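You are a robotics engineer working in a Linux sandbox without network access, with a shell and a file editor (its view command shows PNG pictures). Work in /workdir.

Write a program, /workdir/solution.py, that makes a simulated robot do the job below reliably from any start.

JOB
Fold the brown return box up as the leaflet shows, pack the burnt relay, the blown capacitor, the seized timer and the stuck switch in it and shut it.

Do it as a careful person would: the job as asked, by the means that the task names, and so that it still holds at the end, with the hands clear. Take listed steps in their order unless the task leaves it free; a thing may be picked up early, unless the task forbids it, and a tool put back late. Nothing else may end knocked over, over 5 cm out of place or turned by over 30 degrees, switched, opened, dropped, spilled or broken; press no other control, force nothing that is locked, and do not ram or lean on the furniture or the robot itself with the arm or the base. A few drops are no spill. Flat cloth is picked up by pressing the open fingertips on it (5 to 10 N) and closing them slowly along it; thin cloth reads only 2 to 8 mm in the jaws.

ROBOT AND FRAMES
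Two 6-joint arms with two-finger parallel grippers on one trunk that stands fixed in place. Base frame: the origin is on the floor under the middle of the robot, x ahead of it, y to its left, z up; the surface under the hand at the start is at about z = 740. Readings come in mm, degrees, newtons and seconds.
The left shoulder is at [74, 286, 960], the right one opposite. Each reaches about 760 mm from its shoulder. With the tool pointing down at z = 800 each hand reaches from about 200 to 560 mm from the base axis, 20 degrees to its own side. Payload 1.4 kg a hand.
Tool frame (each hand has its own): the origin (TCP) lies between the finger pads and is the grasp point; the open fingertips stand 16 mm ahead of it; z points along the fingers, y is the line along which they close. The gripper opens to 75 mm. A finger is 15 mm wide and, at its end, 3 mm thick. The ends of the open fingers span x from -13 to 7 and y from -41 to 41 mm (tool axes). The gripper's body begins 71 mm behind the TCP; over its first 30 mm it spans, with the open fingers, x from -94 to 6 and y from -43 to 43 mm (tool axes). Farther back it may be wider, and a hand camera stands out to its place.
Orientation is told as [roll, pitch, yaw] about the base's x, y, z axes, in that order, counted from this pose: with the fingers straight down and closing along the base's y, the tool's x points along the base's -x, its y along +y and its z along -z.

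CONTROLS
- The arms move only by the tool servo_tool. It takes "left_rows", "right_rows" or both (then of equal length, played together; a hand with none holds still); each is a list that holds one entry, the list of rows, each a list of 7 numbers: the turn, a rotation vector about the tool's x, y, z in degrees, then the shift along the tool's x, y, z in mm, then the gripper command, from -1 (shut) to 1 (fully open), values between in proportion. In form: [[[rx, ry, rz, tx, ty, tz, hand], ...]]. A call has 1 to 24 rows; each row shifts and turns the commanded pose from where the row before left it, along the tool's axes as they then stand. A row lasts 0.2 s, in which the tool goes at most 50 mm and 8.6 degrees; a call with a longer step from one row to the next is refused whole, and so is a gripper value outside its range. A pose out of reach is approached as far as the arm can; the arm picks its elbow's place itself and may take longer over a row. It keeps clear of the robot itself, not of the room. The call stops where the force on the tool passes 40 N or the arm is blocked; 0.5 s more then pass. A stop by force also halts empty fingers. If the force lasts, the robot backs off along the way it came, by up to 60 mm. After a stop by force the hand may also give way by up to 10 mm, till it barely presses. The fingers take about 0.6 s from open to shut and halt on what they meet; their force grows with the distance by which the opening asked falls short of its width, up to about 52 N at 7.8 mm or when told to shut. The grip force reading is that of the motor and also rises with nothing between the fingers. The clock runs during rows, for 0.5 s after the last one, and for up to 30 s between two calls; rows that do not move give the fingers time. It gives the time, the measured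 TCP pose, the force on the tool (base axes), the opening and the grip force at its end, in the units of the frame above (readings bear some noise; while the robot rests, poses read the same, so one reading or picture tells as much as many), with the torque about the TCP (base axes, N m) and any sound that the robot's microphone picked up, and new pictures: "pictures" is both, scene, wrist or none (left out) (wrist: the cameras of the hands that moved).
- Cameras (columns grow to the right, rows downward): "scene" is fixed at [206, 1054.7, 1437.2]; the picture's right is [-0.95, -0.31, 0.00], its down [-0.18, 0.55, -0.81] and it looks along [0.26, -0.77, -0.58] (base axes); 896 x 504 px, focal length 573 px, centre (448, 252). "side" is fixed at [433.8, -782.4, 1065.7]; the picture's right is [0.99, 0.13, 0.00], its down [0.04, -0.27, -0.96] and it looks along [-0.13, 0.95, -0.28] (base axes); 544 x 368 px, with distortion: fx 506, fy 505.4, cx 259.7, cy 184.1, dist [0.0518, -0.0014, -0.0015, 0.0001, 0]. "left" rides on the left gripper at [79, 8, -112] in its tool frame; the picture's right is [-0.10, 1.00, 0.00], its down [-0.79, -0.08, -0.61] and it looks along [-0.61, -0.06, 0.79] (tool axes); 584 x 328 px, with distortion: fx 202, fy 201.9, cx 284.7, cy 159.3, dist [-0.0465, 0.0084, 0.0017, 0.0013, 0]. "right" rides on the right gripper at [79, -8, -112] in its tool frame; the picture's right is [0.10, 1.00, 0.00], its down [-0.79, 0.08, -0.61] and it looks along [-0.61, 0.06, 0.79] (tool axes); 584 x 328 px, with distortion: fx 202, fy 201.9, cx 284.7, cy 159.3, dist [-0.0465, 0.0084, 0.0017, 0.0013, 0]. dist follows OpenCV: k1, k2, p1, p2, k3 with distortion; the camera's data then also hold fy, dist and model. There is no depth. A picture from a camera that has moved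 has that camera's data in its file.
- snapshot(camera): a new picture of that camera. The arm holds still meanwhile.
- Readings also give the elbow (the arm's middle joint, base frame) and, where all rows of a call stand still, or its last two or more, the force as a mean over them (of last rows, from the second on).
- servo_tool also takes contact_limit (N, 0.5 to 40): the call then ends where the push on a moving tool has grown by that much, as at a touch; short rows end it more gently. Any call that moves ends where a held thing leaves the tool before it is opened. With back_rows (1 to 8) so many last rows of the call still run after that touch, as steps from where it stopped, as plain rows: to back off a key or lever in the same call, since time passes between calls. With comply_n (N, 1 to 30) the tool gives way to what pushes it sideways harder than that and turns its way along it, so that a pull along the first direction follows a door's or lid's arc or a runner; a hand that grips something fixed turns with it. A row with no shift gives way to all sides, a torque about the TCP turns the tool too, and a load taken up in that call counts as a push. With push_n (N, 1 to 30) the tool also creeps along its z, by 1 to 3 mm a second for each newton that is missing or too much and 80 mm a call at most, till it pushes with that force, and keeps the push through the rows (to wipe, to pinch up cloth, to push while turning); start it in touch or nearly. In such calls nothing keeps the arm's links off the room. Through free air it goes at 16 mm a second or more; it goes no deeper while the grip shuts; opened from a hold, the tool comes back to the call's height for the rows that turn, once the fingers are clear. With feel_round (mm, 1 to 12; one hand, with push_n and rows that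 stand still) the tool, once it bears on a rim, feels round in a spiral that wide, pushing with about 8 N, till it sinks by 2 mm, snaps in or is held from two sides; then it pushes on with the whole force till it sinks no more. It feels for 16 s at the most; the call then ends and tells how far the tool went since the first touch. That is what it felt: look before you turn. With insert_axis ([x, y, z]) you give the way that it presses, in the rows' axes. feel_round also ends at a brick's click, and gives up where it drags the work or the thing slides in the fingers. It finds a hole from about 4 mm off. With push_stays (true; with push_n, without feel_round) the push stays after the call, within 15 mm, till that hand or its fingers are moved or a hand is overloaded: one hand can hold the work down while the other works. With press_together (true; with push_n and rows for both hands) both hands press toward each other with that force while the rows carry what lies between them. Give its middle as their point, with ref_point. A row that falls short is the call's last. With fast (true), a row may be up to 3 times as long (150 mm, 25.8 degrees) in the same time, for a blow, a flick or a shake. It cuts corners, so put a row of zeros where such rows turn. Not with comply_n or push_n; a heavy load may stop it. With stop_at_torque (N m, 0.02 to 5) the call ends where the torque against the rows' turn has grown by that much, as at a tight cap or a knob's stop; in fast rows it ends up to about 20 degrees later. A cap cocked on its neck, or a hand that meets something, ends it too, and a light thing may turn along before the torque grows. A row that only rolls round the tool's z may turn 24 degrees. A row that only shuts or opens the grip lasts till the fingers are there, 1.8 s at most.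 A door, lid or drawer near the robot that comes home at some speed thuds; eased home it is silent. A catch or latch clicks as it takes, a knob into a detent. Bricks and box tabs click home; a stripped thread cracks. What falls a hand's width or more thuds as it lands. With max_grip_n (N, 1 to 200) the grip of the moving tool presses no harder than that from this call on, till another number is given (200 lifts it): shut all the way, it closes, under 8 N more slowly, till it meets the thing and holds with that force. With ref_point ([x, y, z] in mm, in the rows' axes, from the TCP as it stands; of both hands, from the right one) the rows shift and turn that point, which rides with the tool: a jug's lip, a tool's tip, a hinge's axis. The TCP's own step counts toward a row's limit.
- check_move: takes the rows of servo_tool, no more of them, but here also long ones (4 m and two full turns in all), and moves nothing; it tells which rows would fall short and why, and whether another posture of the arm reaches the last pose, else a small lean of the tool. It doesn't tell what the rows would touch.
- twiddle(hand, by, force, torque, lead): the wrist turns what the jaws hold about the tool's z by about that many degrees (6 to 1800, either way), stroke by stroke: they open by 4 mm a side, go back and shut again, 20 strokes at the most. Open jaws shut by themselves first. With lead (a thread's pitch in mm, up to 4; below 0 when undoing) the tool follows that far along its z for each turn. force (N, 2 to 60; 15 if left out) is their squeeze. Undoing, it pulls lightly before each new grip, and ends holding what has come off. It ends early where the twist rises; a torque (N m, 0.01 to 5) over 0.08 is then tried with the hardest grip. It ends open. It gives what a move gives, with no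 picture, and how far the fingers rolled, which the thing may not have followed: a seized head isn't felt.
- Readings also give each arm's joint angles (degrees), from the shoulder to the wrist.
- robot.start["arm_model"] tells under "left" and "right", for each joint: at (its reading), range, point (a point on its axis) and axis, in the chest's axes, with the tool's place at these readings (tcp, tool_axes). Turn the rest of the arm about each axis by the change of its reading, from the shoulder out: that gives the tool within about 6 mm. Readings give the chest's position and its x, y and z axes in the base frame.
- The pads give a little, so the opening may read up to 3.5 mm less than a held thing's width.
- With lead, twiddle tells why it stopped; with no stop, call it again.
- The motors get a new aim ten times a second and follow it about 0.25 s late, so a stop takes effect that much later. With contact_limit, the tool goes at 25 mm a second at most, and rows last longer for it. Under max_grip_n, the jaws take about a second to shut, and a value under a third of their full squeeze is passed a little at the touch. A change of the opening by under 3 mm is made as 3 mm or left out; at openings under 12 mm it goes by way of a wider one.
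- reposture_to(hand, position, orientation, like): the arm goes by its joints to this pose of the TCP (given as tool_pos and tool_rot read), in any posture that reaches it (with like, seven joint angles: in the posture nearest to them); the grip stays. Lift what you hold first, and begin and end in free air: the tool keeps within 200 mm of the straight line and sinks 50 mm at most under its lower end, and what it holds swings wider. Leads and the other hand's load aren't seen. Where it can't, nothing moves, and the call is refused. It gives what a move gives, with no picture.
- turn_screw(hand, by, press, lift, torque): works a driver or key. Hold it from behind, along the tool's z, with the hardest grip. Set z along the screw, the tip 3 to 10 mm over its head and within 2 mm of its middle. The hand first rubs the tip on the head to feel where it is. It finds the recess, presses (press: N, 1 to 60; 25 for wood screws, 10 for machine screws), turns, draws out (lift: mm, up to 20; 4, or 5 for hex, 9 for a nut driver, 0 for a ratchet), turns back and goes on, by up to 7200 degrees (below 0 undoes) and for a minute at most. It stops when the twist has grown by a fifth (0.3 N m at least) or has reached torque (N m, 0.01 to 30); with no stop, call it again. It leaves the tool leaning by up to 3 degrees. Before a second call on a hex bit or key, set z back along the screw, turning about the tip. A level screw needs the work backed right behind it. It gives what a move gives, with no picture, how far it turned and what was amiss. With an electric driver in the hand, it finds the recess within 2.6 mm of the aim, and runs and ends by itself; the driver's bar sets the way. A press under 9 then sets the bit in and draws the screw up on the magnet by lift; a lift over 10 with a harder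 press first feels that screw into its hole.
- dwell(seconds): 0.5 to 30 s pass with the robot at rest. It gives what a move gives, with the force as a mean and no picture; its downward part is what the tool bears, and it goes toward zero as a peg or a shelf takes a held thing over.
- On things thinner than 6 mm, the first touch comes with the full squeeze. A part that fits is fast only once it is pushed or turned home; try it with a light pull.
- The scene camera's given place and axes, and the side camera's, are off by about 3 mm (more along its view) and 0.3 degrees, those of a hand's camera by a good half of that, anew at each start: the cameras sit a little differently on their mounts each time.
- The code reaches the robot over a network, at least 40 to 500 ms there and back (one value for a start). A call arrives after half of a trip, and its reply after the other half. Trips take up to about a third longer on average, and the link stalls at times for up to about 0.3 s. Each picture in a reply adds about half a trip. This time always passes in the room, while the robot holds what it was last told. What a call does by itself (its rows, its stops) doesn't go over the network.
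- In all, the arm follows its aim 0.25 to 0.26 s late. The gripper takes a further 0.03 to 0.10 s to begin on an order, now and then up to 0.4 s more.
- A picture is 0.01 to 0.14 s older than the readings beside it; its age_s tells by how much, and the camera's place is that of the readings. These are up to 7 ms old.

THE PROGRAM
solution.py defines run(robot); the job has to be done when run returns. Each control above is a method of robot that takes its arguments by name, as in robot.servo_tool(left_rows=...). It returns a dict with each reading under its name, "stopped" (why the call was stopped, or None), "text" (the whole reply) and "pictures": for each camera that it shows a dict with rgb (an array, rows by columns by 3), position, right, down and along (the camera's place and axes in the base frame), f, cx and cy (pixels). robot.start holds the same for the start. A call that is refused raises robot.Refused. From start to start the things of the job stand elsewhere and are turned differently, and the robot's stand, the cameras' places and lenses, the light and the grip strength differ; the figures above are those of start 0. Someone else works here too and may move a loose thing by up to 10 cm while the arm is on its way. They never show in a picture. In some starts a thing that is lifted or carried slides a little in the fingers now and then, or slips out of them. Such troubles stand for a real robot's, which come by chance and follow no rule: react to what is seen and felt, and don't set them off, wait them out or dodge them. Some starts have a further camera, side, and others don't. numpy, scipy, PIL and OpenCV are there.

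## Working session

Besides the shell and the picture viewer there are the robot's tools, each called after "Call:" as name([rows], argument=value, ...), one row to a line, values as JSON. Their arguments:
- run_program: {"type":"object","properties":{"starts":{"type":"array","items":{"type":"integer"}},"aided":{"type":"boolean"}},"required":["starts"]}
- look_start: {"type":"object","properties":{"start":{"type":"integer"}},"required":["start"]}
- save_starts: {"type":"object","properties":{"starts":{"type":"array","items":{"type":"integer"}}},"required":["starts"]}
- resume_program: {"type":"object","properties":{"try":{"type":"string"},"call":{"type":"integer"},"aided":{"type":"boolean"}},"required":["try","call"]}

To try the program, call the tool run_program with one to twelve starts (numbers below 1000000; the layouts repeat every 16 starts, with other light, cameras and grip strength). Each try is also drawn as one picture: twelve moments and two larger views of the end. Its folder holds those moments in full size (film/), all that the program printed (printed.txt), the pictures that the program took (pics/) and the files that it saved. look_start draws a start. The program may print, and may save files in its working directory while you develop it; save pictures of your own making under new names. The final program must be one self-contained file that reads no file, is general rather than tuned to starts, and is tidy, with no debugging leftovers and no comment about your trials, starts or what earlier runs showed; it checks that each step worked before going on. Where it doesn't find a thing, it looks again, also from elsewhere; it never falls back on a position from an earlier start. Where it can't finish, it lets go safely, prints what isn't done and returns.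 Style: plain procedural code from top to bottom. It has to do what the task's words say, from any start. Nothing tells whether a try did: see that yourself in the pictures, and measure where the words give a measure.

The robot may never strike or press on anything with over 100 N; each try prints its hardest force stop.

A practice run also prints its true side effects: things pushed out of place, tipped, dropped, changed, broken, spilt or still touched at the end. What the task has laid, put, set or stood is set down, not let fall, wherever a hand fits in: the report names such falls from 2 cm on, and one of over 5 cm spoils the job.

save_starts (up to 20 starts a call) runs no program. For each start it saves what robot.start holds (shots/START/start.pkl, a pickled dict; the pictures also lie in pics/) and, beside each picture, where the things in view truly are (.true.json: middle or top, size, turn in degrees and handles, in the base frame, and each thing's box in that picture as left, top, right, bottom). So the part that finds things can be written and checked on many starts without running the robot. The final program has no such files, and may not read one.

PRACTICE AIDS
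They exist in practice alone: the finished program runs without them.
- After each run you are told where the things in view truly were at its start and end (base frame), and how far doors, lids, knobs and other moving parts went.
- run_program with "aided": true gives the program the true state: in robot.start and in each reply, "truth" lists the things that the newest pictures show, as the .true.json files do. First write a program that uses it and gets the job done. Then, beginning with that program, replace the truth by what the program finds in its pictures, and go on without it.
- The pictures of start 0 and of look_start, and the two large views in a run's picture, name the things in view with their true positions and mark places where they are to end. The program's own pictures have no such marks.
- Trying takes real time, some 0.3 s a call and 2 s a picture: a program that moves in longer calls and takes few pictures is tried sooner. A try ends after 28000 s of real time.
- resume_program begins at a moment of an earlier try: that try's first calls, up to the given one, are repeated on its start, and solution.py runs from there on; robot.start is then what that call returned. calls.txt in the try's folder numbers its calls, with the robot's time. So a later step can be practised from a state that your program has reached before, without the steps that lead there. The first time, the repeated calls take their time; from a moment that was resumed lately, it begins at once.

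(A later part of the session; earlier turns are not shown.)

```bash
cd /workdir; ./lg 064_start176 493 520 all; echo; ./lg 064_start179 397 425 all; echo; ./lg 064_start185 477 505 all
```

```text
493 r:  box(394,-163,741,92) |   box(392,-169,739,91) 0.69
PARTS cap(425,-137,4) tim(433,-190,7) rel(353,-195,4) swi(352,-139,-178) | TRUE rel(353,-193,753,4,0) cap(427,-135,753,3,0) tim(435,-189,754,3,0) swi(348,-137,753,-178,0)
===== 17 shut the lid after call 493
494 go_both L(0,355,67) e(0,5,7) F(0,-1,0) o75 R(0,-141,75) e(0,-1,0) F(-2,2,0) o39
495 r:  box(394,-163,741,92) |  FL=66 box(395,-161,743,91) 0.93
496 l:  box(394,-163,741,92) |  FL=66 box(391,-157,733,92) 0.88
497 move_both L(-1,258,58) e(0,5,5) F(2,0,0) o75 R(0,-92,36) e(-2,-3,-2) F(-1,0,1)
498 move_both L(-3,60,49) e(-1,14,-3) F(-1,4,2) o74 R(1,-92,36) e(0,-10,-5) F(1,-2,0)
499 move_both L(-2,60,49) e(4,-2,6) F(1,-1,2) o75 R(1,-141,130) e(-2,-3,-3) F(0,1,-2) o30
500 r: BW=90 LID=62 RBe=90 box(390,-166,741,95) |  BW=90 LID=64 FL=69 LBe=85 RBe=86 box(394,-165,740,93) 0.77
501 tuck_flap R(1,-68,114) e(-1,-4,0) F(3,-3,1) o30
502 move_both L(-5,67,39) e(-1,8,-5) F(-1,2,0) o75 R(0,-63,93) e(2,-8,4) F(1,-4,2) o30
503 move_both L(-4,70,39) e(0,19,-11) F(-1,5,1) o75 R(1,-59,89) e(4,-18,1) F(1,-8,3) o29
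504 move_both L(-5,75,33) e(2,18,-6) F(2,2,0) o75 R(2,-56,64) e(5,-17,4) F(2,-7,4) o30
505 move_both L(-5,78,28) e(7,0,12) F(-1,1,3) o75 R(-2,-100,128) e(-2,-2,-3) F(0,0,-2) o30
506 go R(-1,-68,97) e(-1,-1,0) F(2,-1,0) o22
507 shut_lid R(1,-68,55) e(4,-1,22) F(-1,-2,9) o22
508 shut_lid L(-5,117,84) e(0,1,-5) F(0,-1,0) o75
509 shut_lid R(-1,-87,143) e(-1,0,-4) F(0,0,-1) o75
510 go L(-154,589,204) e(-2,0,14) F(0,1,0) o44
511 r: FL=38 box(389,-138,741,94) |  LID=53 FL=88 box(390,-146,740,93) 0.85
##### Trouble when trying to shut the lid: the lid does not stay shut.
512 go R(-189,-266,190) e(1,-2,0) F(1,-2,1) o52
513 s: LID=53 box(389,-138,741,94) | LOCATE scene True FL=55 box(407,-130,740,99) 
514 go_both L(0,356,68) e(0,6,8) F(0,1,1) o75 R(-1,-141,80) e(-1,-1,5) F(-1,1,0)
515 r:  box(389,-138,741,94) |  FL=55 box(387,-137,742,96) 0.93
516 l:  box(389,-138,741,94) |  FL=55 box(394,-142,732,96) 0.94
517 move_both L(-1,260,57) e(-3,6,4) F(-1,1,2) o75 R(-7,-81,34) e(-1,-2,0) F(0,-1,0)
518 move_both L(1,64,49) e(0,17,-4) F(-2,7,3) o75 R(-7,-77,35) e(-1,-5,-2) F(1,-3,-1)
519 move_both L(1,69,44) e(3,2,1) F(1,-1,1) o75 R(-7,-131,127) e(-2,-2,-2) F(1,1,-1) o30
520 r: BW=86 LID=77 box(389,-135,741,94) |  BW=90 LID=71 FL=93 box(386,-133,741,95) 0.80

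397 r:  box(390,-164,741,90) |  BW=39 box(385,-167,736,90) 0.90
PARTS rel(360,-192,89) swi(353,-132,180) tim(427,-135,-185) cap(440,-192,-179) rel(466,-227,344) | TRUE rel(365,-192,753,90,0) cap(447,-188,753,-179,0) tim(435,-131,754,-180,0) swi(352,-130,753,-179,0
===== 17 shut the lid after call 397
398 go_both L(1,353,62) e(1,3,2) F(0,0,1) o75 R(1,-141,76) e(1,-1,1) F(-2,0,1) o45
399 r:  box(390,-164,741,90) |   box(390,-160,744,90) 0.91
400 l:  box(390,-164,741,90) |   box(393,-152,742,88) 0.94
401 move_both L(-1,255,54) e(-2,2,1) F(-1,0,1) o75 R(-4,-96,26) e(-1,-3,-3) F(0,0,0)
402 move_both L(2,63,52) e(4,16,1) F(-3,6,2) o74 R(-4,-97,27) e(1,-12,-5) F(1,-3,1)
403 move_both L(3,62,53) e(4,-2,8) F(0,1,2) o75 R(-4,-143,121) e(-1,-1,-2) F(-1,0,-1) o30
404 r: BW=90 LBe=91 LID=64 box(392,-168,741,89) |  BW=90 LID=61 LBe=84 box(392,-165,741,88) 0.66
405 tuck_flap R(3,-71,135) e(2,-3,3) F(-1,0,0) o30
406 move_both L(2,68,54) e(0,3,0) F(1,0,0) o75 R(2,-61,90) e(3,-6,1) F(0,-2,1) o30
407 move_both L(2,63,57) e(1,6,-3) F(1,1,0) o75 R(0,-54,89) e(3,-7,1) F(0,-2,1) o30
408 move_both L(0,63,52) e(1,1,3) F(-3,2,1) o75 R(0,-56,66) e(3,-2,6) F(-2,-1,4) o30
409 move_both L(0,70,44) e(6,-13,18) F(0,-1,2) o75 R(0,-98,129) e(0,0,-2) F(0,-1,0) o30
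410 go R(0,-68,97) e(0,-1,0) F(2,1,1) o21
411 shut_lid R(2,-67,54) e(6,1,20) F(1,-1,9) o21
412 shut_lid L(0,123,100) e(-1,0,-4) F(3,-3,-1) o75
413 shut_lid R(0,-87,145) e(0,0,-2) F(-4,0,0) o75
414 go L(-191,593,188) e(2,1,-1) F(-2,0,0) o50
415 r: FL=38 LID=54 box(393,-141,741,86) |  LID=32 FL=88 box(390,-146,739,87) 0.84
##### Trouble when trying to shut the lid: the lid does not stay shut.
416 go R(-158,-285,193) e(0,-1,3) F(2,-1,1) o57
417 s: LBe=88 box(393,-141,741,86) | LOCATE scene True FL=55 box(388,-139,740,87) 
418 go_both L(2,354,60) e(2,4,0) F(1,-1,1) o75 R(2,-142,76) e(2,-2,1) F(-1,0,1)
419 r:  box(393,-141,741,86) |  FL=55 box(392,-137,742,87) 0.90
420 l:  box(393,-141,741,86) |  FL=55 box(395,-132,741,87) 0.91
421 move_both L(-1,255,54) e(-1,2,1) F(-3,0,0) o75 R(-5,-92,25) e(-1,-2,-2) F(2,-1,-2)
422 move_both L(-2,51,53) e(0,5,2) F(-4,4,2) o75 R(-5,-88,27) e(0,-5,-3) F(1,-1,0)
423 move_both L(-2,51,52) e(3,0,7) F(0,0,1) o75 R(-5,-140,121) e(-1,0,-1) F(-1,0,-2) o30
424 r: LID=76 box(393,-137,741,86) |  LID=71 FL=43 LBe=84 box(390,-136,741,86) 0.82
425 tuck_flap R(3,-81,107) e(2,-3,3) F(0,-1,2) o30

477 r:  box(396,-153,741,88) |  BW=38 RBe=95 box(392,-150,739,89) 0.53
PARTS tim(434,-174,361) swi(354,-182,97) cap(356,-115,356) rel(436,-123,2) | TRUE rel(437,-125,753,-1,0) cap(359,-116,753,-5,0) tim(437,-176,754,-4,0) swi(357,-177,753,92,0)
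===== 17 shut the lid after call 477
478 go_both L(-1,352,68) e(-1,2,8) F(-2,1,1) o74 R(1,-143,72) e(1,-3,-3) F(-1,1,0) o37
479 r:  box(396,-153,741,88) |  FL=59 box(397,-152,743,89) 0.83
480 l:  box(396,-153,741,88) |  FL=59 box(406,-148,735,90) 0.98
481 move_both L(-4,259,58) e(-4,5,5) F(-1,0,0) o74 R(-9,-91,32) e(2,-4,-7) F(2,0,-1)
482 move_both L(-3,61,50) e(-1,14,-1) F(-4,4,3) o74 R(-10,-92,35) e(3,-12,-7) F(1,-2,0)
483 move_both L(-2,62,50) e(4,0,6) F(1,0,2) o74 R(-11,-139,129) e(0,-2,-5) F(-1,0,-3) o30
484 r: BW=90 LID=63 box(396,-157,741,89) |  BW=90 LID=61 FL=71 RBe=95 box(398,-155,742,90) 0.86
485 tuck_flap R(2,-66,120) e(2,-4,-2) F(-1,-1,1) o30
486 move_both L(1,68,40) e(-3,7,-3) F(-2,1,1) o74 R(1,-62,87) e(2,-6,-2) F(1,-2,1) o30
487 move_both L(1,67,41) e(-3,14,-7) F(2,1,1) o75 R(1,-54,84) e(3,-12,-4) F(1,-3,1) o30
488 move_both L(2,69,39) e(0,11,1) F(0,1,2) o74 R(1,-53,80) e(4,-8,21) F(-1,-7,9) o31
489 move_both L(4,74,33) e(7,-5,18) F(0,0,2) o75 R(-1,-101,127) e(-1,-3,-4) F(0,0,-1) o30
490 go R(1,-69,92) e(1,-2,-5) F(1,0,0) o22
491 shut_lid R(2,-69,51) e(7,-2,18) F(0,0,12) o22
492 shut_lid L(-3,126,84) e(0,2,-3) F(2,0,0) o74
493 shut_lid R(-2,-88,142) e(-2,-1,-5) F(-3,0,-1) o74
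494 go L(-186,577,198) e(-2,-1,11) F(-1,-2,-1) o50
495 r: FL=20 box(396,-147,741,88) |  LID=58 FL=88 box(391,-158,741,90) 0.87
##### Trouble when trying to shut the lid: the lid does not stay shut.
496 go R(-176,-262,187) e(0,1,-2) F(3,-1,2) o59
497 s: LID=52 box(396,-147,741,88) | LOCATE scene False LID=58 FL=55 box(385,-149,740,90) 
498 go R(-86,-2,209) e(-1,0,-1) F(1,1,0) o75
499 r:  box(396,-147,741,88) | LOCATE right True LID=58 FL=55 box(360,-126,736,83) 
500 go_both L(0,355,69) e(0,5,9) F(-1,0,0) o75 R(1,-140,75) e(1,0,0) F(-1,1,0) o27
501 r:  box(396,-147,741,88) | failed  box(399,-147,742,87) 
##### Trouble when trying to shut the lid: the box has been moved.
502 release L(-14,410,114) e(-1,-3,-6) F(3,0,0) o75
503 go L(-211,558,185) e(0,1,-3) F(1,1,1) o46
504 go R(-168,-281,187) e(2,1,-1) F(-1,0,-1)
505 s:  box(396,-147,741,88) | LOCATE scene True FL=55 box(378,-155,740,73) 
```

```bash
cd /workdir; cat mont.py; cat sv.py; cat runs/064_start187/printed.txt | tail -60 | cut -c1-250; ls runs/064_start187/
```

```text
import sys,cv2,numpy as np
d=sys.argv[1]; ims=[]
for n in sys.argv[2:]:
    im=cv2.imread(f'/workdir/runs/{d}/pics/{n}.png'); im=cv2.resize(im,(584,328))
    cv2.putText(im,n,(4,320),cv2.FONT_HERSHEY_SIMPLEX,0.5,(255,255,255),1,cv2.LINE_AA); ims.append(im)
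while len(ims)%2: ims.append(ims[0]*0)
cv2.imwrite('/workdir/v/sv.png',np.vstack([np.hstack(ims[i:i+2]) for i in range(0,len(ims),2)]))
"""sv.py try n n n ... : montage of saved shots with the fit that followed"""
import sys,glob
from vt import *
M=load_mod(('a_arm','b_see','c_look','d_parts','e_fold')); S=M.S
ims=[]
for n in sys.argv[2:]:
    d=sys.argv[1]
    if ':' in n: d,n=n.split(':')
    cam,r,st=pickle.load(open(f'runs/{d}/shot{int(n):03d}.pkl','rb'))
    im=cv2.cvtColor(r['pictures'][cam]['rgb'],cv2.COLOR_RGB2BGR); im=cv2.resize(im,(584,328))
    cv2.putText(im,f'{d[-8:]} {n} {cam}',(4,320),cv2.FONT_HERSHEY_SIMPLEX,0.5,(255,255,255),1,cv2.LINE_AA); ims.append(im)
while len(ims)%2: ims.append(ims[0]*0)
cv2.imwrite('v/sv.png',np.vstack([np.hstack(ims[i:i+2]) for i in range(0,len(ims),2)]))
The box is folded, packed and shut.
0:0/0s 1:0/174s 2:86/31s 3:102/21s 4:115/49s 5:145/49s 6:175/32s 7:190/32s 8:205/31s 9:220/33s 10:235/95s 11:284/15s 12:294/46s 13:322/46s 14:347/42s 15:370/21s 16:380/88s 17:432/43s  real 2930
calls.txt
film
film.png
log.txt
pics
printed.txt
shot003.pkl
shot005.pkl
shot013.pkl
shot015.pkl
shot024.pkl
shot026.pkl
shot034.pkl
shot036.pkl
shot038.pkl
shot040.pkl
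shot048.pkl
shot050.pkl
shot057.pkl
shot060.pkl
shot064.pkl
shot068.pkl
shot072.pkl
shot075.pkl
shot079.pkl
shot082.pkl
shot086.pkl
shot088.pkl
shot090.pkl
shot102.pkl
shot106.pkl
shot108.pkl
shot115.pkl
shot117.pkl
shot119.pkl
shot131.pkl
shot133.pkl
shot135.pkl
shot145.pkl
shot147.pkl
shot149.pkl
shot161.pkl
shot163.pkl
shot165.pkl
shot175.pkl
shot177.pkl
shot179.pkl
shot184.pkl
shot189.pkl
shot192.pkl
shot194.pkl
shot199.pkl
shot204.pkl
shot207.pkl
shot209.pkl
shot214.pkl
shot219.pkl
shot222.pkl
shot224.pkl
shot229.pkl
shot234.pkl
shot238.pkl
shot244.pkl
shot246.pkl
shot255.pkl
shot257.pkl
shot284.pkl
shot286.pkl
shot294.pkl
shot296.pkl
shot302.pkl
shot304.pkl
shot305.pkl
shot322.pkl
shot325.pkl
shot330.pkl
shot332.pkl
shot333.pkl
shot347.pkl
shot350.pkl
shot356.pkl
shot358.pkl
shot359.pkl
shot370.pkl
shot372.pkl
shot374.pkl
shot380.pkl
shot383.pkl
shot385.pkl
shot391.pkl
shot396.pkl
shot398.pkl
shot403.pkl
shot408.pkl
shot410.pkl
shot415.pkl
shot420.pkl
shot422.pkl
shot427.pkl
shot432.pkl
shot434.pkl
shot435.pkl
shot439.pkl
shot450.pkl
solution.py
state00.pkl
state01.pkl
state02.pkl
state03.pkl
state04.pkl
state05.pkl
state06.pkl
state07.pkl
state08.pkl
state09.pkl
state10.pkl
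state11.pkl
state12.pkl
state13.pkl
state14.pkl
state15.pkl
state16.pkl
state17.pkl
```

View /workdir/runs/064_start187/film.png

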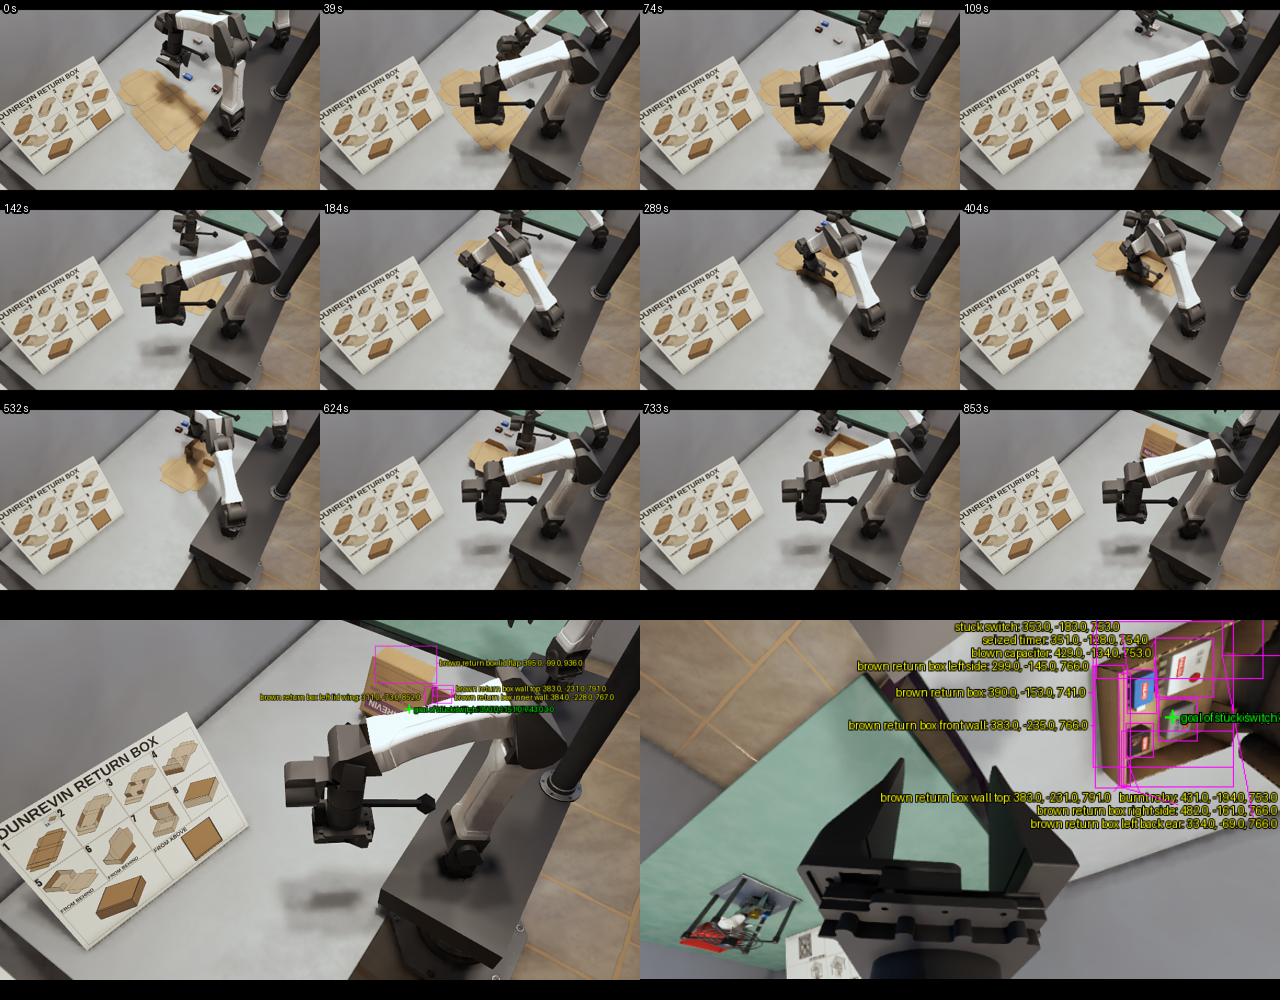

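```bash
cd /workdir; python3 sv.py 064_start187 439 450 064_start191:459 064_start191:470 064_start179:404 064_start179:415 064_start185:484 064_start185:495; cat runs/064_start187/calls.txt | sed -n 436,450p | cut -c1-200
```

```text
436 814.4 s servo_tool
437 818.2 s servo_tool
438 820.5 s servo_tool
439 820.5 s snapshot
440 823.7 s servo_tool
441 825.9 s servo_tool
442 828.2 s servo_tool
443 830.5 s servo_tool
444 833.9 s servo_tool
445 836.5 s servo_tool
446 838.9 s servo_tool
447 840.9 s servo_tool
448 843.7 s servo_tool
449 848.8 s servo_tool
450 848.9 s snapshot
```

View /workdir/v/sv.png

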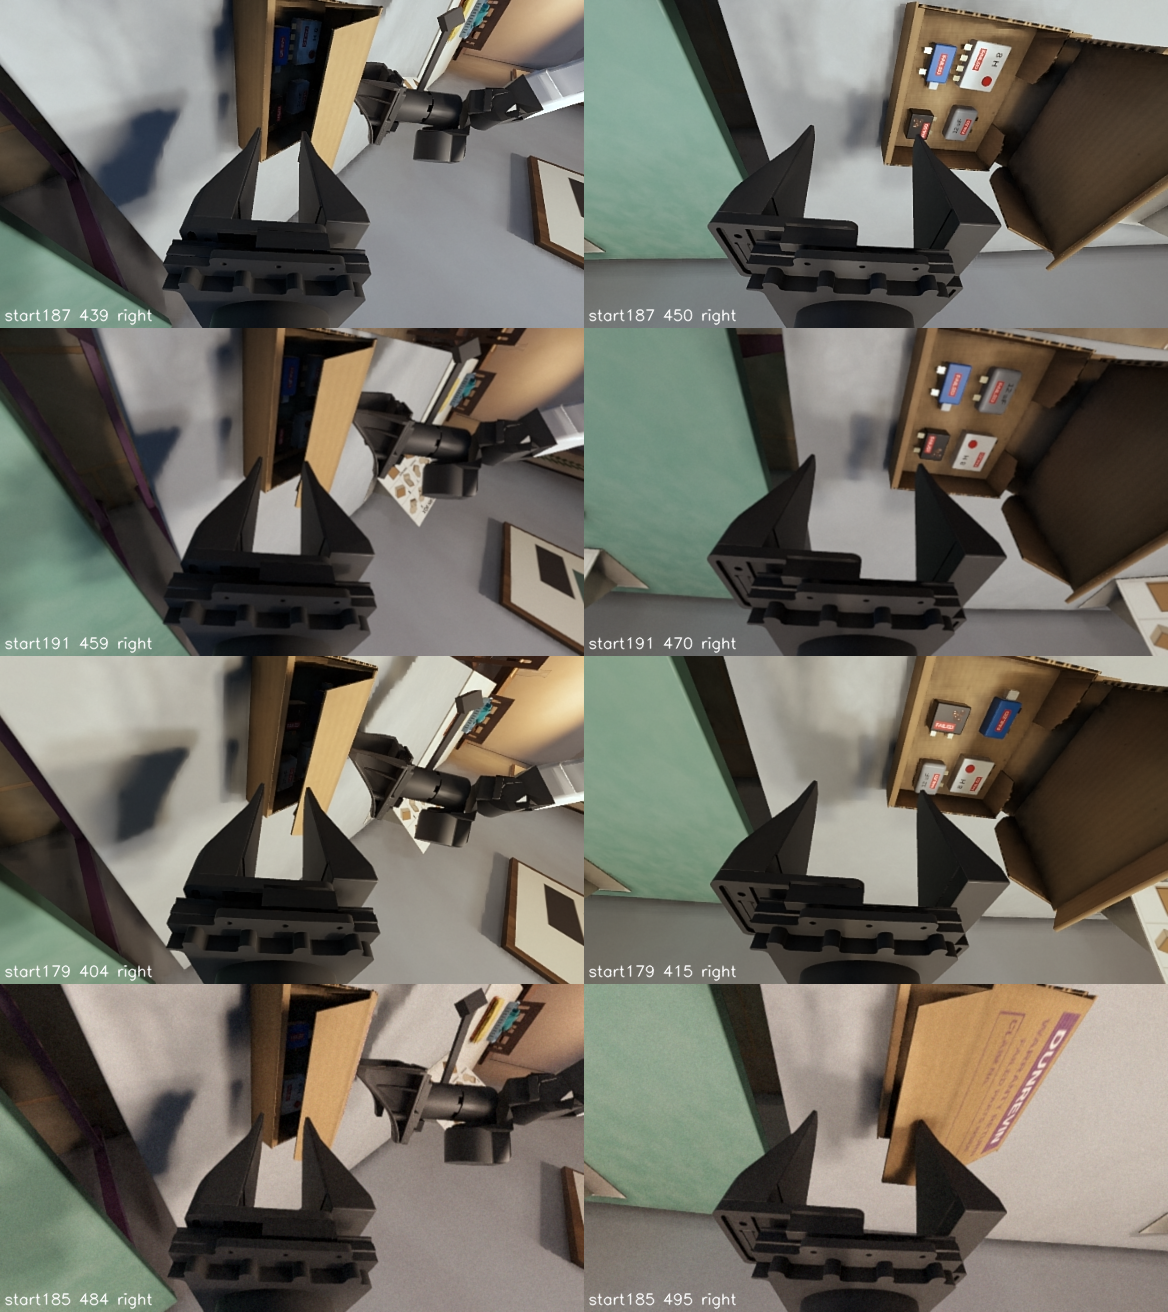

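```bash
cd /workdir; grep -n "=====" runs/058*/log.txt; ./lg 058 0 9999 all | tail -32; for s in 176 179 181 185 187 191; do echo == $s; awk '/===== 15/{f=1} f&&/TRUE [A-Z]/&&/^[0-9]/' runs/064_start$s/log.txt | sed -E 's/(LS|RS|FW|WT|IW|LFe|RFe|LBe|RBe)=[-0-9]+ //g' | awk '{ $2=""; print}' | grep -E "BW|LID" | cut -c1-120 | tail -12; done
```

```text
1:===== 14 fold the flap after call 405
49:===== 15 raise the back wall after call 444
64:===== 17 shut the lid after call 455
448 l:  box(377,-173,741,85) |  FW=94 WT=84 box(391,-166,742,87) 0.92
449 raise_back L(2,255,34) e(2,0,3) F(2,0,0) FL=50 IW=90 FW=89 WT=90 LS=91 RS=91 LFe=90 LBe=87 RBe=85 box(377,-173,741,85 t0)
450 raise_back L(3,91,73) e(3,6,3) F(-1,3,1) LID=5 BW=77 IW=90 FW=89 WT=90 RBe=89 LS=91 RW=96 RS=90 LBe=89 box(377,-173,741,85 t0)
451 raise_back L(4,73,71) e(4,10,1) F(-4,6,1) LID=7 BW=90 IW=90 RBe=90 FW=89 WT=90 LS=91 RS=90 RW=96 LBe=90 box(377,-173,741,85 t0)
452 raise_back L(-2,281,91) e(-2,1,1) F(1,0,-1) FL=50 IW=90 FW=89 WT=90 LS=91 RS=90 LBe=88 BW=33 RBe=86 box(377,-173,741,85 t0)
453 unpin R(-15,-2,99) e(0,2,-5) F(-1,0,0)
454 r: BW=33 box(377,-173,741,85) |  FW=94 WT=85 BW=32 box(376,-172,742,87) 0.90
455 go L(-188,583,191) e(4,-1,4) F(2,0,1)
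===== 17 shut the lid after call 455
456 go_both L(2,350,67) e(2,0,7) F(0,-1,1) o74 R(0,-137,76) e(0,3,1) F(-1,1,1)
457 r:  box(377,-173,741,85) |  WT=85 box(373,-175,740,86) 0.83
458 l:  box(377,-173,741,85) |  WT=85 box(385,-168,740,88) 0.94
459 move_both L(2,255,60) e(2,2,7) F(-2,0,1) o74 R(-14,-95,23) e(0,2,-4) F(0,0,-1) FW=89 WT=90 IW=90 LFe=90 FL=50 LW=92 LS=91 RS=90 RW=96 BW=35 box(376,-177,741,85 t0)
460 move_both L(4,52,60) e(7,6,8) F(-4,3,1) o74 R(-15,-95,25) e(0,-5,-6) F(1,-2,0) FW=89 WT=89 IW=90 BW=90 LID=61 RBe=90 FL=50 LBe=90 RW=96 RS=90 LW=92 box(375,-178,741,84 t0)
461 move_both L(5,53,62) e(3,0,10) F(-2,1,2) o74 R(-15,-144,117) e(-2,2,-5) F(0,1,0) o30 BW=90 LID=59 RBe=90 FL=50 LBe=90 WT=89 RW=96 LW=92 RS=90 FW=89 IW=90 box(376,-178,741,84 t0)
462 r: BW=90 LID=59 RBe=90 LBe=90 box(376,-178,741,84) |  BW=91 LID=58 LBe=88 RBe=85 box(370,-176,740,87) 0.84
463 tuck_flap R(2,-69,137) e(0,1,1) F(0,0,1) o30
464 move_both L(19,59,63) e(2,7,1) F(-2,4,0) o75 R(0,-60,89) e(2,-4,0) F(0,-2,1) o30 FL=74 BW=90 WT=89 LID=71 RBe=90 IW=90 FW=89 LBe=90 RW=96 RS=90 box(376,-169,741,83 t0)
465 move_both L(19,61,63) e(2,16,-5) F(0,3,1) o75 R(1,-50,83) e(3,-8,-5) F(0,-3,1) o30 FL=91 WT=89 BW=86 LID=77 IW=90 FW=89 RBe=89 LBe=89 RW=96 RS=90 box(376,-169,741,83 t0)
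466 move_both L(20,61,61) e(5,12,4) F(1,3,2) o75 R(1,-51,61) e(4,-7,1) F(0,-5,2) o30 FL=92 WT=89 BW=87 IW=90 FW=89 LID=84 RBe=89 LBe=89 RW=96 RS=90 LW=92 box(376,-168,741,83 t0)
467 move_both L(16,68,44) e(6,-2,11) F(-1,0,0) o74 R(-2,-97,127) e(-2,1,-4) F(1,0,-1) o30 BW=87 LID=85 RBe=89 LBe=89 WT=89 FL=92 RW=96 RS=90 LW=92 FW=89 box(376,-168,741,83 t0)
468 go R(1,-52,93) e(1,3,-2) F(2,-1,-1)
469 pin R(1,-58,44) e(5,13,12) F(-2,2,7)
470 shut_lid L(18,109,109) e(2,-1,4) F(2,-1,0) o74 WT=89 IW=90 FW=89 FL=85 LFe=90 LID=95 BW=88 RBe=90 LBe=90 RW=95 box(376,-169,741,83 t0)
471 shut_lid R(-1,-54,66) e(-1,1,-4) F(-1,0,-1) WT=89 IW=90 FW=89 FL=85 LFe=90 LID=95 BW=88 RBe=90 LBe=90 LW=92 box(376,-169,741,83 t0)
472 unpin R(-1,-53,147) e(-1,2,-6) F(-1,0,-1)
474 r: LID=95 FL=85 box(376,-169,741,83) |  LID=84 FL=88 RBe=84 box(368,-178,739,86) 0.91
480 go L(-194,584,195) e(2,0,4) F(2,0,1) o55
481 go R(-133,-249,187) e(1,4,-4) F(1,0,1)
##### The box is folded, packed and shut.
##### 14:405/63s 15:444/20s 17:455/37s  real 733

== 176
481  right TRUE BW=33 RW=94 box(393,-165,741,92 t0)
483  right TRUE BW=33 RW=94 box(393,-165,741,92 t0)
488  right TRUE BW=33 box(393,-165,741,92 t0)
493  right TRUE BW=33 box(394,-163,741,92 t0)
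500  right TRUE BW=90 LID=62 FL=59 LW=95 RW=94 box(390,-166,741,95 t0)
511  right TRUE FL=38 LID=61 RW=93 LW=94 box(389,-138,741,94 t0)
513  scene TRUE LW=94 FL=38 LID=53 box(389,-138,741,94 t0)
520  right TRUE BW=86 LID=77 FL=38 LW=93 RW=93 box(389,-135,741,94 t0)
531  right TRUE FL=23 LID=62 LW=93 RW=93 box(388,-130,741,94 t0)
533  scene TRUE LW=93 FL=24 LID=54 box(388,-130,741,94 t0)
535  right TRUE LID=54 BW=50 RW=93 box(388,-130,741,94 t0)
536  scene TRUE LID=54 BW=50 RW=93 box(388,-130,741,94 t0)
== 179
386  right TRUE BW=31 FL=41 box(389,-162,741,90 t0)
392  right TRUE BW=31 box(389,-162,741,90 t0)
397  right TRUE BW=30 box(390,-164,741,90 t0)
404  right TRUE BW=90 FL=41 LID=64 RW=94 box(392,-168,741,89 t0)
415  right TRUE FL=38 RW=94 LID=54 box(393,-141,741,86 t0)
424  right TRUE BW=90 LID=76 FL=38 RW=94 LW=92 box(393,-137,741,86 t0)
435  right TRUE FL=20 LID=62 LW=92 RW=94 box(393,-135,741,86 t0)
439  right TRUE FL=20 LW=92 LID=54 RW=94 box(393,-135,741,86 t0)
441  right TRUE LW=92 LID=54 box(393,-135,741,86 t0)
442  left TRUE LW=92 LID=54 box(393,-135,741,86 t0)
446  right TRUE BW=87 LID=77 FL=20 RW=94 LW=91 box(394,-135,741,85 t0)
457  right TRUE FL=18 LID=63 RW=93 LW=91 box(394,-133,741,85 t0)
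== 181
530  left TRUE FL=50 LW=93 BW=29 box(406,-176,741,87 t0)
531  right TRUE FL=50 LW=93 BW=29 box(406,-176,741,87 t0)
532  scene TRUE FL=50 LW=93 BW=29 box(406,-176,741,87 t0)
535  right TRUE BW=29 box(406,-176,741,87 t0)
537  right TRUE BW=29 box(406,-176,741,87 t0)
539  right TRUE BW=29 box(406,-176,741,87 t0)
541  right TRUE BW=29 box(406,-176,741,87 t0)
547  right TRUE BW=29 box(406,-176,741,87 t0)
552  right TRUE BW=29 box(406,-177,741,87 t0)
554  right TRUE BW=29 box(406,-177,741,87 t0)
556  right TRUE BW=29 box(406,-177,741,87 t0)
563  right TRUE BW=90 LID=72 FL=50 LW=93 RW=90 box(410,-187,741,86 t0)
== 185
465  right TRUE BW=32 RW=93 box(395,-152,741,87 t0)
472  right TRUE BW=32 box(395,-152,741,87 t0)
477  right TRUE BW=31 box(396,-153,741,88 t0)
484  right TRUE BW=90 LID=63 FL=53 LW=93 RW=93 box(396,-157,741,89 t0)
495  right TRUE FL=20 LID=64 RW=92 LW=92 box(396,-147,741,88 t0)
497  scene TRUE LW=92 FL=20 LID=52 box(396,-147,741,88 t0)
499  right TRUE FL=20 LW=92 LID=52 RW=92 box(396,-147,741,88 t0)
501  right TRUE LW=92 LID=52 box(396,-147,741,88 t0)
507  right TRUE LW=92 LID=52 box(396,-147,741,88 t0)
508  left TRUE LW=92 LID=52 box(396,-147,741,88 t0)
512  right TRUE BW=89 LID=71 FL=20 LW=92 RW=92 box(394,-151,741,89 t0)
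523  right TRUE FL=19 LID=63 RW=92 LW=92 box(393,-165,741,91 t0)
== 187
396  right TRUE BW=33 box(387,-171,741,87 t0)
398  right TRUE BW=33 box(387,-171,741,87 t0)
403  right TRUE BW=33 box(387,-171,741,87 t0)
408  right TRUE RW=94 BW=33 box(387,-170,741,87 t0)
410  right TRUE BW=33 RW=94 box(387,-170,741,87 t0)
415  right TRUE BW=33 box(387,-170,741,87 t0)
420  right TRUE BW=32 RW=94 box(388,-172,741,88 t0)
422  right TRUE BW=32 RW=94 box(388,-172,741,88 t0)
427  right TRUE BW=32 box(388,-172,741,88 t0)
432  right TRUE BW=32 box(388,-173,741,88 t0)
439  right TRUE BW=91 FL=51 LID=56 LW=93 RW=94 box(391,-183,741,86 t0)
450  right TRUE FL=50 LW=93 LID=54 box(390,-153,741,85 t0)
== 191
416  right TRUE BW=32 box(390,-174,741,90 t0)
418  right TRUE BW=32 box(390,-174,741,90 t0)
423  right TRUE BW=32 LW=94 box(390,-174,741,90 t0)
428  right TRUE RW=94 BW=32 box(390,-174,741,90 t0)
430  right TRUE BW=32 RW=94 box(390,-174,741,90 t0)
435  right TRUE BW=32 box(390,-174,741,90 t0)
440  right TRUE BW=32 RW=94 box(390,-174,741,90 t0)
442  right TRUE BW=32 RW=94 box(390,-174,741,90 t0)
447  right TRUE BW=32 box(390,-174,741,90 t0)
452  right TRUE BW=32 box(390,-174,741,90 t0)
459  right TRUE BW=90 FL=51 LID=61 LW=94 box(393,-182,741,89 t0)
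470  right TRUE FL=52 RW=93 LID=53 box(392,-154,741,88 t0)
```

```bash
cd /workdir; grep "=====" runs/064_start177/log.txt | tail -3; ./lg 064_start177 140 200 | cut -c1-170; echo; echo; ./lg 064_start180 70 125 | cut -c1-170
```

```text
===== 1 clear the table after call 0
===== 2 bend the left side after call 141
===== 3 bend the right side after call 157
140 push_blank L(-106,113,87) e(0,-3,-5) F(1,0,-1)
141 s:  box(393,-9,742,7) | LOCATE scene True  box(396,-22,740,7) 
===== 2 bend the left side after call 141
143 l:  box(393,-9,742,7) |   box(393,-10,740,8) 0.98
144 pin L(-116,19,0) e(37,25,49) F(-2,1,17)
145 r:  box(393,-9,742,7) |   box(394,-6,740,8) 0.90
146 lift_edge R(121,-2,5) e(3,2,11) F(1,-3,6) o70
147 lift_edge R(103,-3,6) e(32,-4,8) F(6,-3,5) o71
148 lift_edge R(86,-3,86) e(40,-4,1) F(6,2,1) o71
149 lift_edge R(-24,-7,149) e(1,0,-3) F(-1,2,0) o70
150 lift_edge R(122,-2,59) e(-1,2,4) F(0,1,0) o70
151 lift_edge R(123,1,4) e(-1,5,8) F(0,0,8) o70
152 lift_edge R(104,1,5) e(31,-1,4) F(5,-2,4) o71
153 lift_edge R(84,0,91) e(38,-10,4) F(7,-5,1) o71
154 lift_edge R(15,0,172) e(38,-1,22) F(6,0,3) o71
155 lift_edge R(132,4,107) e(-1,1,-2) F(-1,2,-1) o70
157 l: LS=17 box(396,-12,741,9) |  LS=16 box(396,-12,737,8) 0.88
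===== 3 bend the right side after call 157
159 r:  box(396,-12,741,9) |   box(399,-8,740,9) 0.94
160 pin R(124,22,-1) e(-15,25,57) F(3,0,20)
161 l:  box(396,-9,741,9) |   box(400,-12,738,9) 0.86
162 lift_edge L(-122,-4,5) e(1,-1,10) F(1,1,8) o70
163 lift_edge L(-99,-4,6) e(-29,-11,5) F(-5,-1,5) o70
164 lift_edge L(-64,-3,88) e(-26,-6,3) F(-6,-3,0) o70
165 lift_edge L(-14,3,142) e(-38,16,-5) F(-1,3,2) o70
!! ['left hand out of reach, : row 6 (row 6: the arm would meet the other arm; short by 9.0 mm and 6.0 degrees)']
166 lift_edge L(-104,-15,89) e(25,-11,-19) F(2,2,1) o70
168 r: LS=38 RS=12 BW=3 box(398,-5,741,7) |  LS=16 RS=8 box(407,-2,737,8) 0.94
##### Trouble when trying to bend the right side: the right side did not bend.
172 s:  box(398,-5,741,7) | LOCATE scene True LS=16 box(406,-35,740,8) 
174 r:  box(398,-5,741,7) |  LS=16 box(409,1,738,8) 0.89
175 pin R(117,18,1) e(-21,26,62) F(3,-1,18)
176 l: RS=9 box(398,-7,756,7 t9) |  LS=16 box(411,-23,737,8) 0.74
177 lift_edge L(-119,-5,6) e(1,-2,11) F(0,-1,6) o70
178 lift_edge L(-107,-5,7) e(-37,-11,5) F(-5,0,5) o70
179 lift_edge L(-58,1,84) e(-14,-1,-6) F(-4,-1,-1) o70
180 lift_edge L(-125,-4,59) e(-1,-1,3) F(1,1,0) o70
181 lift_edge L(-123,1,7) e(1,2,10) F(0,-1,7) o70
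182 lift_edge L(-102,1,9) e(-32,-8,0) F(-6,-1,5) o70
183 lift_edge L(-54,2,90) e(-15,-8,-1) F(-5,-4,-1) o70
184 lift_edge L(-24,5,134) e(-38,10,-15) F(-1,2,1) o70
!! ['left hand out of reach, : row 6 (row 6: the arm would meet the other arm; short by 7.0 mm and 6.0 degrees)']
185 lift_edge L(-114,-1,99) e(17,-5,-12) F(3,3,0) o70
187 r:  box(398,-4,741,7) |  LS=16 RS=2 box(411,0,737,8) 0.91
##### Trouble when trying to bend the right side: the right side did not bend.
191 s:  box(398,-4,741,7) | LOCATE scene True LS=16 RS=2 box(405,-32,740,8) 
193 r:  box(398,-4,741,7) |  LS=16 RS=2 box(409,4,737,8) 0.93
194 pin R(117,19,2) e(-21,25,63) F(3,-2,21)
195 l: RS=6 box(398,-5,752,7 t6) |  LS=16 box(410,-18,737,8) 0.78
196 lift_edge L(-120,-6,6) e(2,-3,12) F(-1,-2,5) o70
197 lift_edge L(-94,-4,8) e(-25,-10,6) F(-4,-1,5) o70
198 lift_edge L(-46,2,83) e(-13,0,-2) F(-4,0,1) o70
199 lift_edge L(-122,-4,61) e(2,0,5) F(1,0,2) o70
200 lift_edge L(-122,1,7) e(4,2,10) F(-1,0,8) o70


70 s:  box(395,13,742,11) | LOCATE scene True  box(396,21,740,11) 
PUSH [-140.   100.     1.     0.    33.5   13.5   -5.1   45. ] -> [409.6 -16.2   5.7]
72 l:  box(395,13,742,11) |   box(394,10,740,11) 0.81
73 push_blank L(-170,102,0) e(1,2,9) F(0,0,6)
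74 push_blank L(-87,128,3) e(-6,2,10) F(-2,-1,2)
75 push_blank L(-97,123,88) e(0,-1,-5) F(-1,-1,0)
76 s:  box(400,-22,742,3) | LOCATE scene True  box(401,-13,740,3) 
===== 2 bend the left side after call 76
78 l:  box(400,-22,742,3) |   box(400,-23,740,3) 0.99
79 pin L(-116,17,-1) e(34,25,54) F(-2,-1,19)
80 r:  box(400,-22,741,3) |   box(401,-21,740,2) 0.76
81 lift_edge R(121,-3,5) e(0,1,11) F(1,0,7) o70
82 lift_edge R(107,-4,6) e(35,-6,7) F(7,-2,5) o70
83 lift_edge R(90,-4,87) e(41,-6,0) F(5,3,0) o70
84 lift_edge R(12,-3,171) e(35,4,17) F(10,-3,1) o70
85 lift_edge R(136,-4,110) e(0,0,-2) F(0,1,1) o70
87 l: LS=19 BW=4 box(401,-23,741,4) |  LS=17 box(401,-21,738,3) 0.90
===== 3 bend the right side after call 87
89 r:  box(401,-23,741,4) |   box(406,-20,740,3) 0.83
90 pin R(116,20,6) e(-26,23,61) F(3,-1,22)
91 l:  box(401,-22,741,4) |   box(402,-26,738,3) 0.82
92 lift_edge L(-123,-4,6) e(0,1,12) F(-1,-2,6) o70
93 lift_edge L(-104,-4,8) e(-34,-9,6) F(-4,3,5) o70
94 lift_edge L(-66,-1,87) e(-24,-3,-2) F(-6,-3,0) o70
95 lift_edge L(-13,3,147) e(-35,14,-5) F(-1,3,1) o70
!! ['left hand out of reach, : row 6 (row 6: the arm would meet the other arm; short by 14.0 mm and 8.0 degrees)']
96 lift_edge L(-111,-15,98) e(22,-11,-13) F(2,3,1) o70
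98 r: LS=37 RS=14 box(400,-22,741,4) |  LS=17 RS=8 box(414,-21,745,3) 0.91
##### Trouble when trying to bend the right side: the right side did not bend.
102 s:  box(400,-22,741,4) | LOCATE scene True LS=17 RS=8 box(409,-17,740,2) 
104 r:  box(400,-22,741,4) |  LS=17 RS=8 box(411,-18,744,2) 0.92
105 pin R(118,21,2) e(-22,26,59) F(4,0,21)
106 l: RS=10 box(401,-24,757,4 t10) |  LS=17 box(415,-55,737,2) 0.76
107 lift_edge L(-124,-2,7) e(-3,3,14) F(0,2,6) o70
108 lift_edge L(-106,-2,8) e(-37,-5,7) F(-8,-2,6) o70
109 lift_edge L(-59,9,91) e(-16,9,-3) F(-2,0,1) o70
110 lift_edge L(-25,-1,135) e(-43,13,-19) F(-2,2,0) o70
!! ['left hand out of reach, : row 5 (row 5: the arm would meet the other arm; short by 14.0 mm and 8.0 degrees)']
111 lift_edge L(-24,-3,136) e(112,1,23) F(2,3,1) o70
!! ['left hand out of reach, : row 1 (row 1: the arm would meet the other arm; short by 12.0 mm and 5.0 degrees)']
114 s:  box(403,-104,742,5) | LOCATE scene True LS=17 RS=16 box(406,-99,741,5) 
114 s:  box(403,-104,742,5) | failed LS=17 box(411,-105,748,4) 
##### Trouble when trying to bend the right side: the box has been moved.
118 s:  box(403,-104,742,5) | LOCATE scene True  box(410,-98,741,4) 
PUSH [140.   40.   -1.    0.  -78.2   0.   -3.3  80. ] -> [407.1 -16.5   0.6]
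120 r:  box(403,-104,742,5) |  LS=17 box(410,-100,744,3) 0.86
121 push_blank R(169,43,-5) e(0,2,8) F(-1,-2,6)
122 push_blank R(63,33,-5) e(21,1,7) F(5,-4,3)
123 push_blank R(75,33,82) e(2,-1,-4) F(-2,3,-1)
124 s: RS=20 box(393,-10,742,4) | LOCATE scene True LS=17 box(397,-1,741,3) 
```

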